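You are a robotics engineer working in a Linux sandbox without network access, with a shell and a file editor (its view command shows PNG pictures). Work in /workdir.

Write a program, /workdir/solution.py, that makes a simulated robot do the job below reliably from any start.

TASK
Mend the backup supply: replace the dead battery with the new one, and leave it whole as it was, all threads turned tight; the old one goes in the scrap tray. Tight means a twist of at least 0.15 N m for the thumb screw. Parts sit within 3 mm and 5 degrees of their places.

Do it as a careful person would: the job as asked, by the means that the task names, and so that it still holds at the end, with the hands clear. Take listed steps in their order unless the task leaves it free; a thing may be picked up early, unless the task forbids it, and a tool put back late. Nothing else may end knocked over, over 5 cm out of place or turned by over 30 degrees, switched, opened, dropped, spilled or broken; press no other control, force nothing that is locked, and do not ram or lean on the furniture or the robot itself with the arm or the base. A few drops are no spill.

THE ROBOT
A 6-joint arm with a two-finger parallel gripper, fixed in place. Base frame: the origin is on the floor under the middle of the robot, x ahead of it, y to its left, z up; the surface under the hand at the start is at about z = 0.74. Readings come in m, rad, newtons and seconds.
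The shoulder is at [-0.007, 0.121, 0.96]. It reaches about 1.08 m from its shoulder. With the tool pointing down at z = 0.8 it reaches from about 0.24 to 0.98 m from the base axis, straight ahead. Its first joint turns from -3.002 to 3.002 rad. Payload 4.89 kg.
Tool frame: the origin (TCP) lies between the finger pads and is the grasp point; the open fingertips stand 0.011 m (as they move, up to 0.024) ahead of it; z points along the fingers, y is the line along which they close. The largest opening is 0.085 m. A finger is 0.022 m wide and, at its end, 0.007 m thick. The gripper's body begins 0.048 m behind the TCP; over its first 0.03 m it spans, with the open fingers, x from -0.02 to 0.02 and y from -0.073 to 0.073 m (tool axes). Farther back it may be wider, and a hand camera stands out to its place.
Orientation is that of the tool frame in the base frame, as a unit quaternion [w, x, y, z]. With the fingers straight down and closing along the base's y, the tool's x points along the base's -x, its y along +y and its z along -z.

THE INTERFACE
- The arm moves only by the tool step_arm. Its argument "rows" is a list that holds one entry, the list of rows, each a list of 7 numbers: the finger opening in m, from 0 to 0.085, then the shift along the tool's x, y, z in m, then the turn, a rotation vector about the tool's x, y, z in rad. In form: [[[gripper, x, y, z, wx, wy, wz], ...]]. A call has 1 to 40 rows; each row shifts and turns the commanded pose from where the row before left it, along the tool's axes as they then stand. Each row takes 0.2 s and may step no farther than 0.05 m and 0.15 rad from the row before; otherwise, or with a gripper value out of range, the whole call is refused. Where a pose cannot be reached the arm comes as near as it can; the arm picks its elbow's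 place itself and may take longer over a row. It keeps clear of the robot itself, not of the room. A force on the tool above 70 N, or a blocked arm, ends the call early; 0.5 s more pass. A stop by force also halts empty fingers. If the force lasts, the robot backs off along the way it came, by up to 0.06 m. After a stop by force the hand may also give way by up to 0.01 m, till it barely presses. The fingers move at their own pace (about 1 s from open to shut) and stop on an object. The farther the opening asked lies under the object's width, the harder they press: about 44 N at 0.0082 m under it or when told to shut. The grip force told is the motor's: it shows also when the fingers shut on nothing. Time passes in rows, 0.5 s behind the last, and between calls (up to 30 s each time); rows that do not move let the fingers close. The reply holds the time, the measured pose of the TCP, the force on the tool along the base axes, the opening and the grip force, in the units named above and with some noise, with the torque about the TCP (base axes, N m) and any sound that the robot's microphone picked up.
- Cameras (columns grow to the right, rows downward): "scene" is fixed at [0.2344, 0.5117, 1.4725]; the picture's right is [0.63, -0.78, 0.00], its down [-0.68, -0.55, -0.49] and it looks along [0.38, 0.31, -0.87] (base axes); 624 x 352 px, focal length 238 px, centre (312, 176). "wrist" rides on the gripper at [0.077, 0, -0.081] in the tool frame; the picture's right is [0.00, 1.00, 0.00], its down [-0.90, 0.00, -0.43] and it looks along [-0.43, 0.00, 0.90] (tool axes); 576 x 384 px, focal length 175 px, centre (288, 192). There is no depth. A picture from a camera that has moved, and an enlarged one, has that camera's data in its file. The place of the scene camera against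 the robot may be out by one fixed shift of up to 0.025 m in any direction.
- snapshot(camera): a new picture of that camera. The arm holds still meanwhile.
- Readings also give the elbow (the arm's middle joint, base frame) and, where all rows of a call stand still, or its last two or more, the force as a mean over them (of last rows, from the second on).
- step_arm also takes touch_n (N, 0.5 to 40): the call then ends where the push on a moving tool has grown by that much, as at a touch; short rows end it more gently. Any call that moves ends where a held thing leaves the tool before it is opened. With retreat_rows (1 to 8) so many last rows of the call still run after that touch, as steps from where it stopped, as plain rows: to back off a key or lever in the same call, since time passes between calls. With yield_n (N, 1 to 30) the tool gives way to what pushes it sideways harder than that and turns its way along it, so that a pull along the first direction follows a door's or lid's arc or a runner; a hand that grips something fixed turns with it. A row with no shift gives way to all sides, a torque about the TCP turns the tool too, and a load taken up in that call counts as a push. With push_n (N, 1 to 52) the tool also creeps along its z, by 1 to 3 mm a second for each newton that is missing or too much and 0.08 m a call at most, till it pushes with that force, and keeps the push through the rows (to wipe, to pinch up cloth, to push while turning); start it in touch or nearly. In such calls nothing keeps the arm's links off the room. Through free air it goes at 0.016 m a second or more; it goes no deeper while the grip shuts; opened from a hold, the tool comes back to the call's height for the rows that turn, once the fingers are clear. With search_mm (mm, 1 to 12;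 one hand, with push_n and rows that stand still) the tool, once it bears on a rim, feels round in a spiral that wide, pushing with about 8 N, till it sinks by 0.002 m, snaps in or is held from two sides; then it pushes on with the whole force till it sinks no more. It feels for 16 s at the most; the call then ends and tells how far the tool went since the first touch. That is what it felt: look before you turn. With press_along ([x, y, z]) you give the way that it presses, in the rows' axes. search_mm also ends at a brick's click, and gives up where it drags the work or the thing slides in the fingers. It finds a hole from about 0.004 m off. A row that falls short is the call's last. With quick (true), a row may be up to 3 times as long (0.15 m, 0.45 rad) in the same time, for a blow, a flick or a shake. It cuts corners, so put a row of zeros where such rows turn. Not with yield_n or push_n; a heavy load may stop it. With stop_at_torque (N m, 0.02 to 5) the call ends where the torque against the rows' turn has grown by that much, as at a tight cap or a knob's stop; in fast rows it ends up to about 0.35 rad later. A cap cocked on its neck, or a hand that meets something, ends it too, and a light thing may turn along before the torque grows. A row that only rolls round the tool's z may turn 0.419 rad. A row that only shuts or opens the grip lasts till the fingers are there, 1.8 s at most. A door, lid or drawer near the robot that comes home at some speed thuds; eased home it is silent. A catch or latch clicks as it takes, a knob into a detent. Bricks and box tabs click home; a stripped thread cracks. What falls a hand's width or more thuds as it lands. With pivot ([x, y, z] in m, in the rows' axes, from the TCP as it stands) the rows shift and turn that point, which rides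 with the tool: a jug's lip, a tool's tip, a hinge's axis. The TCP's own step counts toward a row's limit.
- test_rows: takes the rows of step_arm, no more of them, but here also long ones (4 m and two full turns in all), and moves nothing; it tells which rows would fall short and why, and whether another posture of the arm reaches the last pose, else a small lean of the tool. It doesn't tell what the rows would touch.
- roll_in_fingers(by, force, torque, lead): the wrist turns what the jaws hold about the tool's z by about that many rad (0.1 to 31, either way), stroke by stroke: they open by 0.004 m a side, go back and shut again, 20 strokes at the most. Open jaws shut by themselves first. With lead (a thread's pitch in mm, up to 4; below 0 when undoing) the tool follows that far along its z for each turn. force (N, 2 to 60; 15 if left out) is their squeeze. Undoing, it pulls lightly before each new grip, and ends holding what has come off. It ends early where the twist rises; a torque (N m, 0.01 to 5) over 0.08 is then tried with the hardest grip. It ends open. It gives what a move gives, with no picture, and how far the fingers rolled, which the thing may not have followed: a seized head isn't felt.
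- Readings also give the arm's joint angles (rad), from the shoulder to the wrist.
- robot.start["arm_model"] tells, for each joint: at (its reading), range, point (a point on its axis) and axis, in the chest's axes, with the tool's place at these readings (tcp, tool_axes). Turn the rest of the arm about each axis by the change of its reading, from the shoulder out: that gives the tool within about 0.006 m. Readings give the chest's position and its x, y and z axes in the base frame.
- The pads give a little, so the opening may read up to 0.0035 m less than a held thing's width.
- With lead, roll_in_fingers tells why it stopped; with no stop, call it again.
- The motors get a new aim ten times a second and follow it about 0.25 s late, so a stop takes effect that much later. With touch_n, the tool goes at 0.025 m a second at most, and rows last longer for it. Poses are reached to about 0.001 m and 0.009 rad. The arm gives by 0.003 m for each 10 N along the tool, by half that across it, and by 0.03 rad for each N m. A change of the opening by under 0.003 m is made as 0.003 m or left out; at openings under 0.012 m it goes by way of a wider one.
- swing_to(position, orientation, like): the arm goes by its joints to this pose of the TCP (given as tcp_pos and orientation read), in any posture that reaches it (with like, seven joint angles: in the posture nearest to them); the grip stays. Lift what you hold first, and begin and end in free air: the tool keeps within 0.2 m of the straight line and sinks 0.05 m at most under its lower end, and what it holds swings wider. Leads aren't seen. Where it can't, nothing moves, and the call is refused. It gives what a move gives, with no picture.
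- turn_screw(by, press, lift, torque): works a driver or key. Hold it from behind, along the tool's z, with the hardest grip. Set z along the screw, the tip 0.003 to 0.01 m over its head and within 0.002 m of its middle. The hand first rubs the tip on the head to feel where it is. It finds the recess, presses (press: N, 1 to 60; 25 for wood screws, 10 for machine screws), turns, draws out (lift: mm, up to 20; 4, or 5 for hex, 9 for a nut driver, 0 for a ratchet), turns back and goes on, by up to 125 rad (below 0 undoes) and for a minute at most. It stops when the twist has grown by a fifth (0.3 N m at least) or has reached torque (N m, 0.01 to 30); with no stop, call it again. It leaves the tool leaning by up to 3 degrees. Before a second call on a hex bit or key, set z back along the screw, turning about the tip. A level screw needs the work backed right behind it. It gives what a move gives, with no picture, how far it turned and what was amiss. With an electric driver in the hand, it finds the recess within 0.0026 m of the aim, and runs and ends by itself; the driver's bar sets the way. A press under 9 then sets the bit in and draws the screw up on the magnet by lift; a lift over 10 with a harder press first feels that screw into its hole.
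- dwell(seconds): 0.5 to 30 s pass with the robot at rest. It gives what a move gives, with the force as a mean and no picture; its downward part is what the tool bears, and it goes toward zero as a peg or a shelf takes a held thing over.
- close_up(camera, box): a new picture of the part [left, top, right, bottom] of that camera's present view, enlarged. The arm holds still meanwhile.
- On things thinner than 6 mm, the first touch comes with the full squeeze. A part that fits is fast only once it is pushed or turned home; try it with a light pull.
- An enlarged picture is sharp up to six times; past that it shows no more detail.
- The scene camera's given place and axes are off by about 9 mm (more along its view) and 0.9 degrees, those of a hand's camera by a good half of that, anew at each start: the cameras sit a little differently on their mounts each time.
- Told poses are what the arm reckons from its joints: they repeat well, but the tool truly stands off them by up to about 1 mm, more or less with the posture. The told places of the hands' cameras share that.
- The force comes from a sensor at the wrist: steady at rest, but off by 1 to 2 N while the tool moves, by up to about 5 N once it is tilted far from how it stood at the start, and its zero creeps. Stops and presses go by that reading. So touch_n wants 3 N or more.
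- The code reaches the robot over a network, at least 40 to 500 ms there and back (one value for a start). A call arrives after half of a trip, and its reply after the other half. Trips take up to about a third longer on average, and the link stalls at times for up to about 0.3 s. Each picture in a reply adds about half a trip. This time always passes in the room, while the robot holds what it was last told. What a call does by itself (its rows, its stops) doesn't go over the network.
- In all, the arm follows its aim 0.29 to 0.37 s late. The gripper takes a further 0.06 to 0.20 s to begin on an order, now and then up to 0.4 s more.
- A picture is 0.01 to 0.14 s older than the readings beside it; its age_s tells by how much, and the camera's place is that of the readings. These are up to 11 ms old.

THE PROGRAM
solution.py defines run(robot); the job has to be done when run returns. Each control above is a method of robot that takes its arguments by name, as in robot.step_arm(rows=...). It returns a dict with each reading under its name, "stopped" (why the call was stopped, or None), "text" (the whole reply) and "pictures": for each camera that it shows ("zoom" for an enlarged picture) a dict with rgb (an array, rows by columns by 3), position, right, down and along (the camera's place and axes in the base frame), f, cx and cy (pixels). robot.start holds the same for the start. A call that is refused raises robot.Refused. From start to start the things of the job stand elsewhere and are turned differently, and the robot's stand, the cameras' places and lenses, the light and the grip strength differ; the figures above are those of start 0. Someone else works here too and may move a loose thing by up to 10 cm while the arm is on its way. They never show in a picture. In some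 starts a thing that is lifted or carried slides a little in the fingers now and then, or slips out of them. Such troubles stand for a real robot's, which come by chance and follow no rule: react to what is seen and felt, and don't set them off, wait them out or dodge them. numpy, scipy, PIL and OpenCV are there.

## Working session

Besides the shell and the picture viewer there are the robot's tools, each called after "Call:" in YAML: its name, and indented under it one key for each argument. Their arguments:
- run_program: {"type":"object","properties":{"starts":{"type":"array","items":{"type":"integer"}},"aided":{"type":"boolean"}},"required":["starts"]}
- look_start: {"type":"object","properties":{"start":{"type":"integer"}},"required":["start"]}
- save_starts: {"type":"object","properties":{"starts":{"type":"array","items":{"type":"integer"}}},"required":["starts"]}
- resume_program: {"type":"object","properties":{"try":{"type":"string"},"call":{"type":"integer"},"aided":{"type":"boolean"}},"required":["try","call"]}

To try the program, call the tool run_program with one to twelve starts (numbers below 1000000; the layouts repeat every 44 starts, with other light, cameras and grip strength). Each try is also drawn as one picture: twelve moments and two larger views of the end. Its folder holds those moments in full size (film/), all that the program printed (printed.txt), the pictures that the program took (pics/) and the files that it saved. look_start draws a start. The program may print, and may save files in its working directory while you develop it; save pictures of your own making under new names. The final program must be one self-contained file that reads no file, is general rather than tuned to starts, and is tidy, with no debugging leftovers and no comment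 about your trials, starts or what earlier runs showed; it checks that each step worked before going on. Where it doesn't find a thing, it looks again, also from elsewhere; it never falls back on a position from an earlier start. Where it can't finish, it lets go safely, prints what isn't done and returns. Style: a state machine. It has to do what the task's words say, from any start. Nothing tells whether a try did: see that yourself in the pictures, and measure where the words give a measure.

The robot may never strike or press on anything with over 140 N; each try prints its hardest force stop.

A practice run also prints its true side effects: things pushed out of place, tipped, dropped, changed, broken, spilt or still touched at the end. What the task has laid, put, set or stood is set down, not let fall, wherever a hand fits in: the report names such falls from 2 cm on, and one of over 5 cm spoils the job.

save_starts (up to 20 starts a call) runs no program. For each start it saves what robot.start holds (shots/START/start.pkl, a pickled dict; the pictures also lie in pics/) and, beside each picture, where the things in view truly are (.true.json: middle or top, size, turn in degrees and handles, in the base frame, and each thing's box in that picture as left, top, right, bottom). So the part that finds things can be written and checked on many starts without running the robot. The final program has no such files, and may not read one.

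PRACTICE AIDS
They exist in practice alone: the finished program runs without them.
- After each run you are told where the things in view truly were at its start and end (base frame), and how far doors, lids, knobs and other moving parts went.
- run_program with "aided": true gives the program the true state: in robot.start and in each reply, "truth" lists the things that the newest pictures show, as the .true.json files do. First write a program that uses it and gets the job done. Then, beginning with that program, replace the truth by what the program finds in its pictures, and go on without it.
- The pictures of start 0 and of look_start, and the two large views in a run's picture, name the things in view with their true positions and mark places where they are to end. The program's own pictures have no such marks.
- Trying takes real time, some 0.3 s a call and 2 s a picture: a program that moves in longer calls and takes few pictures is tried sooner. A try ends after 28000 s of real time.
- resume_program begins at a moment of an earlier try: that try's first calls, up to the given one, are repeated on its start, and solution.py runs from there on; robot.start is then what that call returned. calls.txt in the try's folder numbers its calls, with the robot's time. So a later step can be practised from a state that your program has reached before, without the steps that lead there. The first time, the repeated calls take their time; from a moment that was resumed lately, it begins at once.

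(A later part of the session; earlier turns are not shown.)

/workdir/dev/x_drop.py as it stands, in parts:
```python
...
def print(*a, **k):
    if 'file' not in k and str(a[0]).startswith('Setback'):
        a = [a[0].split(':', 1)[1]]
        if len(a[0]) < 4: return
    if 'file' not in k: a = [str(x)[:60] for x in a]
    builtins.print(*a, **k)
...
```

View /workdir/pics/m.png

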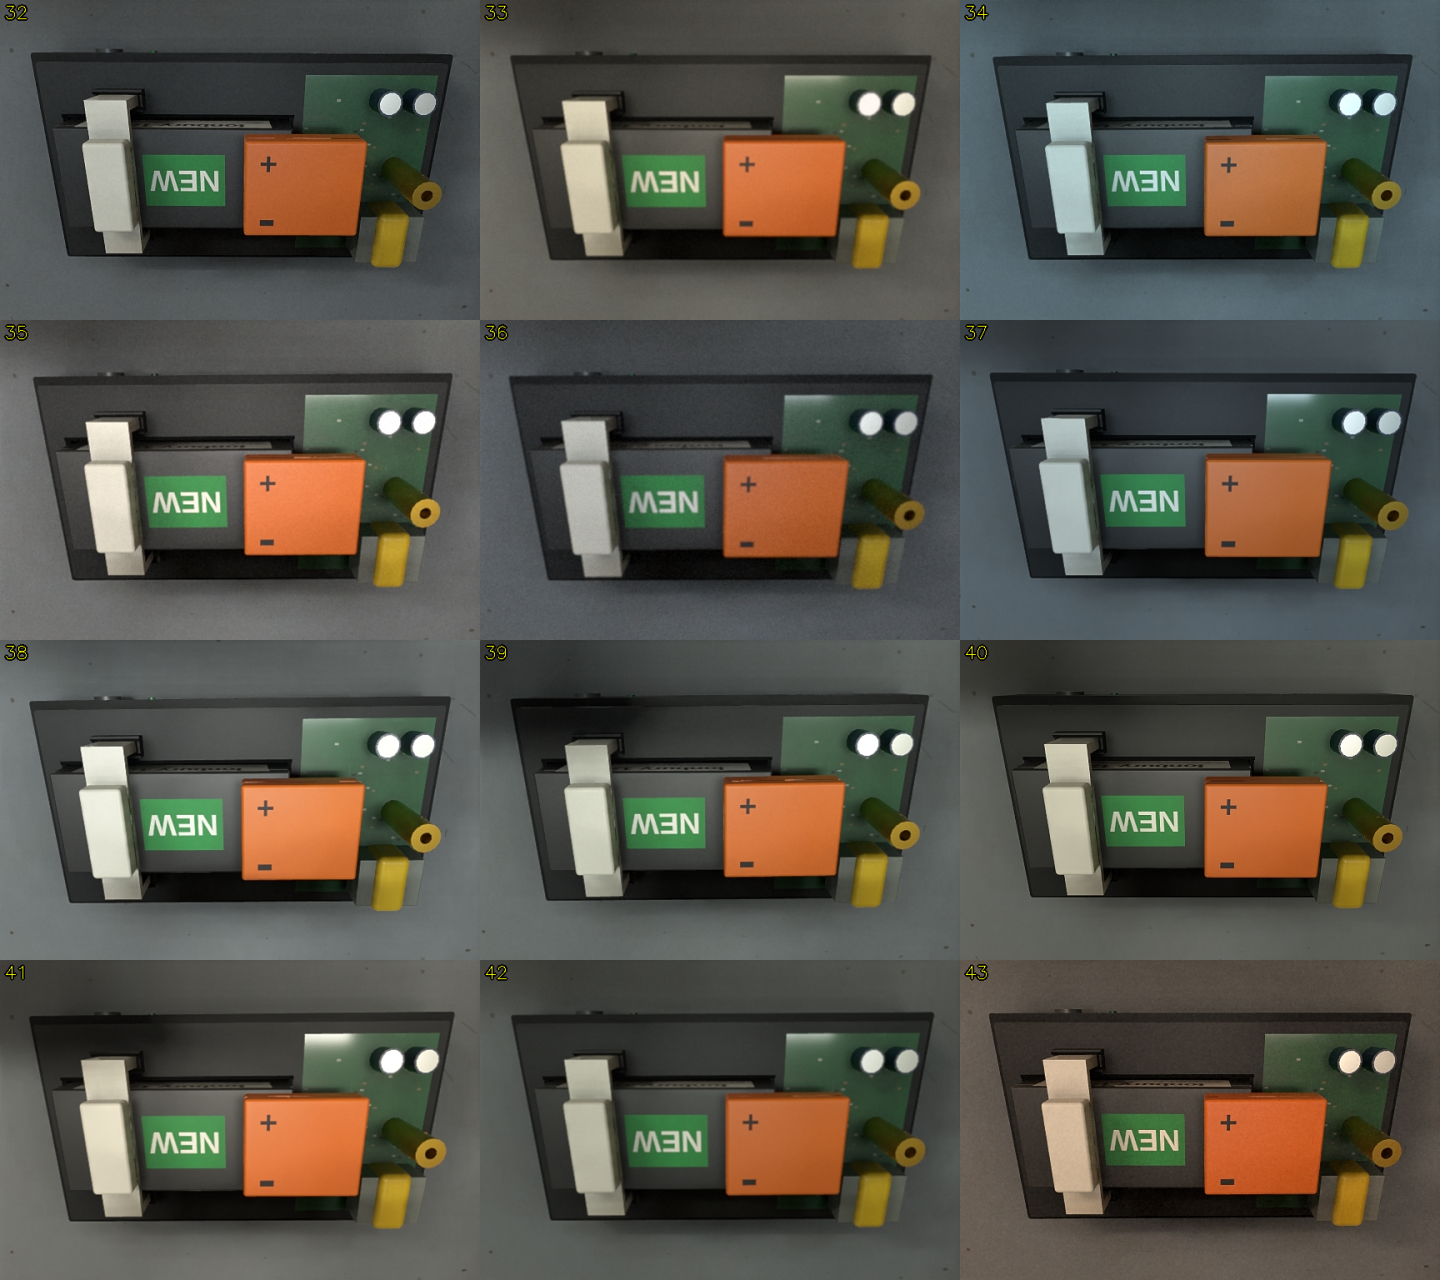

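View /workdir/runs/048_start39/film.png

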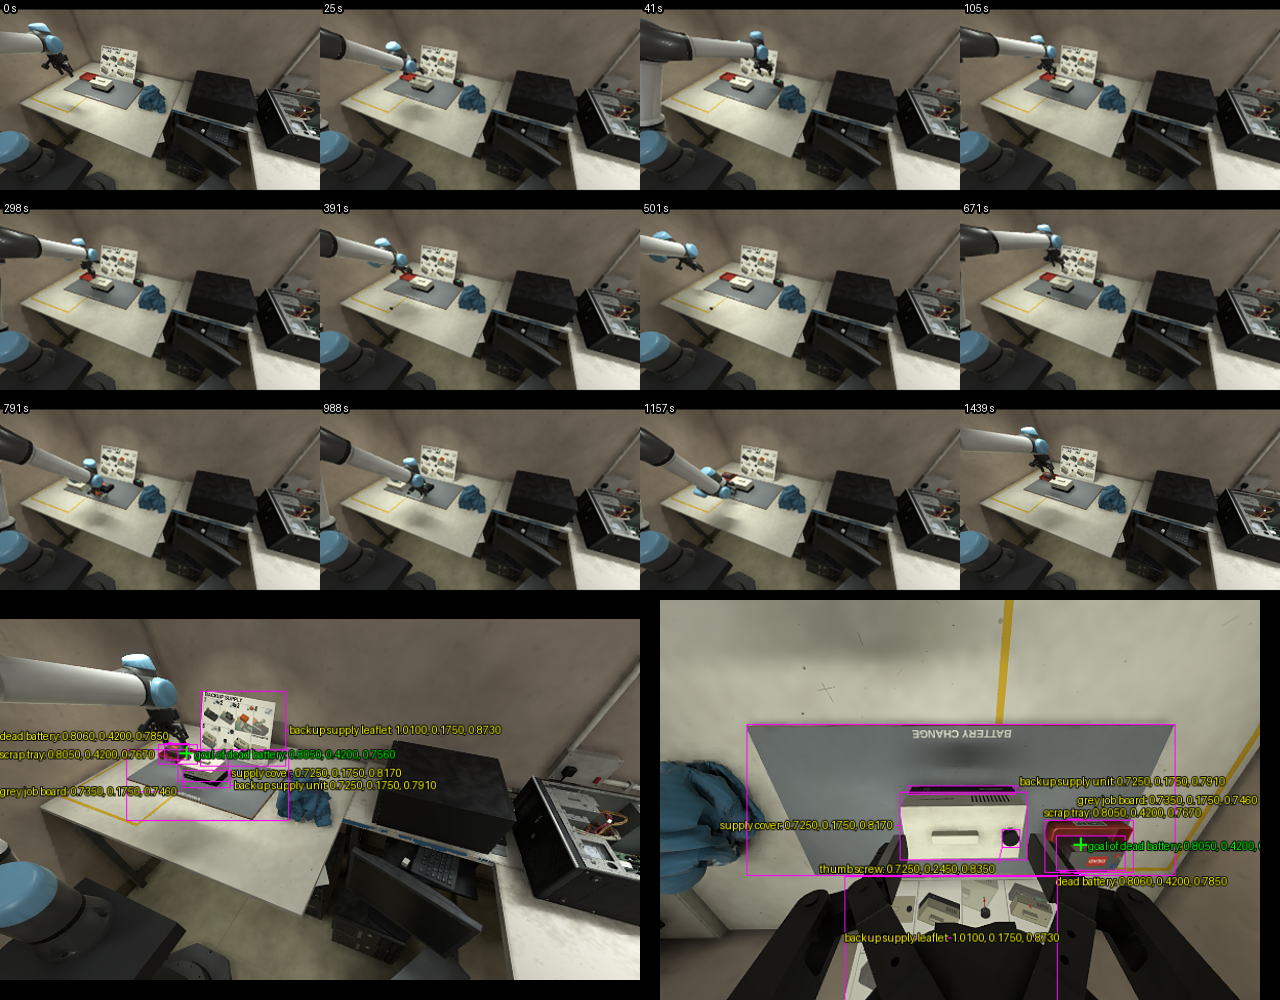

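```bash
cd /workdir && awk 'length>100' solution.py | wc -l; grep -nE "open\(|pickle|truth|OPT|debug|TODO|print\(|sleep" solution.py; grep -nE "^\s*#" solution.py | grep -v -- "-----"; python - <<'E'
import ast,re
s=open('solution.py').read(); t=ast.parse(s); names=set()
for n in ast.walk(t):
    if isinstance(n,(ast.FunctionDef,ast.ClassDef)): names.add(n.name)
    elif isinstance(n,ast.Name) and isinstance(n.ctx,ast.Store): names.add(n.id)
    elif isinstance(n,ast.alias): names.add(n.asname or n.name)
print('used once:',sorted(n for n in names if len(re.findall(rf'\b{n}\b',s,re.I))<2))
E
md5sum solution.py
```

```text
0
1677:                print(f"Setback while trying to {self.state.value}: {setback}.")
1682:        print(f"Not done: {'; '.join(left)}." if left else "The supply is mended.")
333:# Where the pads can take a part: closing direction, point between them, width.
515:# How far a pose may be off: along x, y and z, and about them.
522:# samples counts the points on edges that the quality rests on.
1013:# The least quality of a match: where a thing is expected, anywhere, and to stop searching.
1022:# Yaw, shift aside and lean of the hand for two views: as usual, and to see behind the unit.
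1303:# Source and goal are poses of a part; the holder is the part that the goal lies in, if any.
1437:# How far above its home a part first meets the unit, the push in N that takes it home,
1438:# how far from home it may then seem to be, and how widely it may feel for its way in.
used once: []
358d7be48a74635a07e5b020b80c532f  solution.py
```

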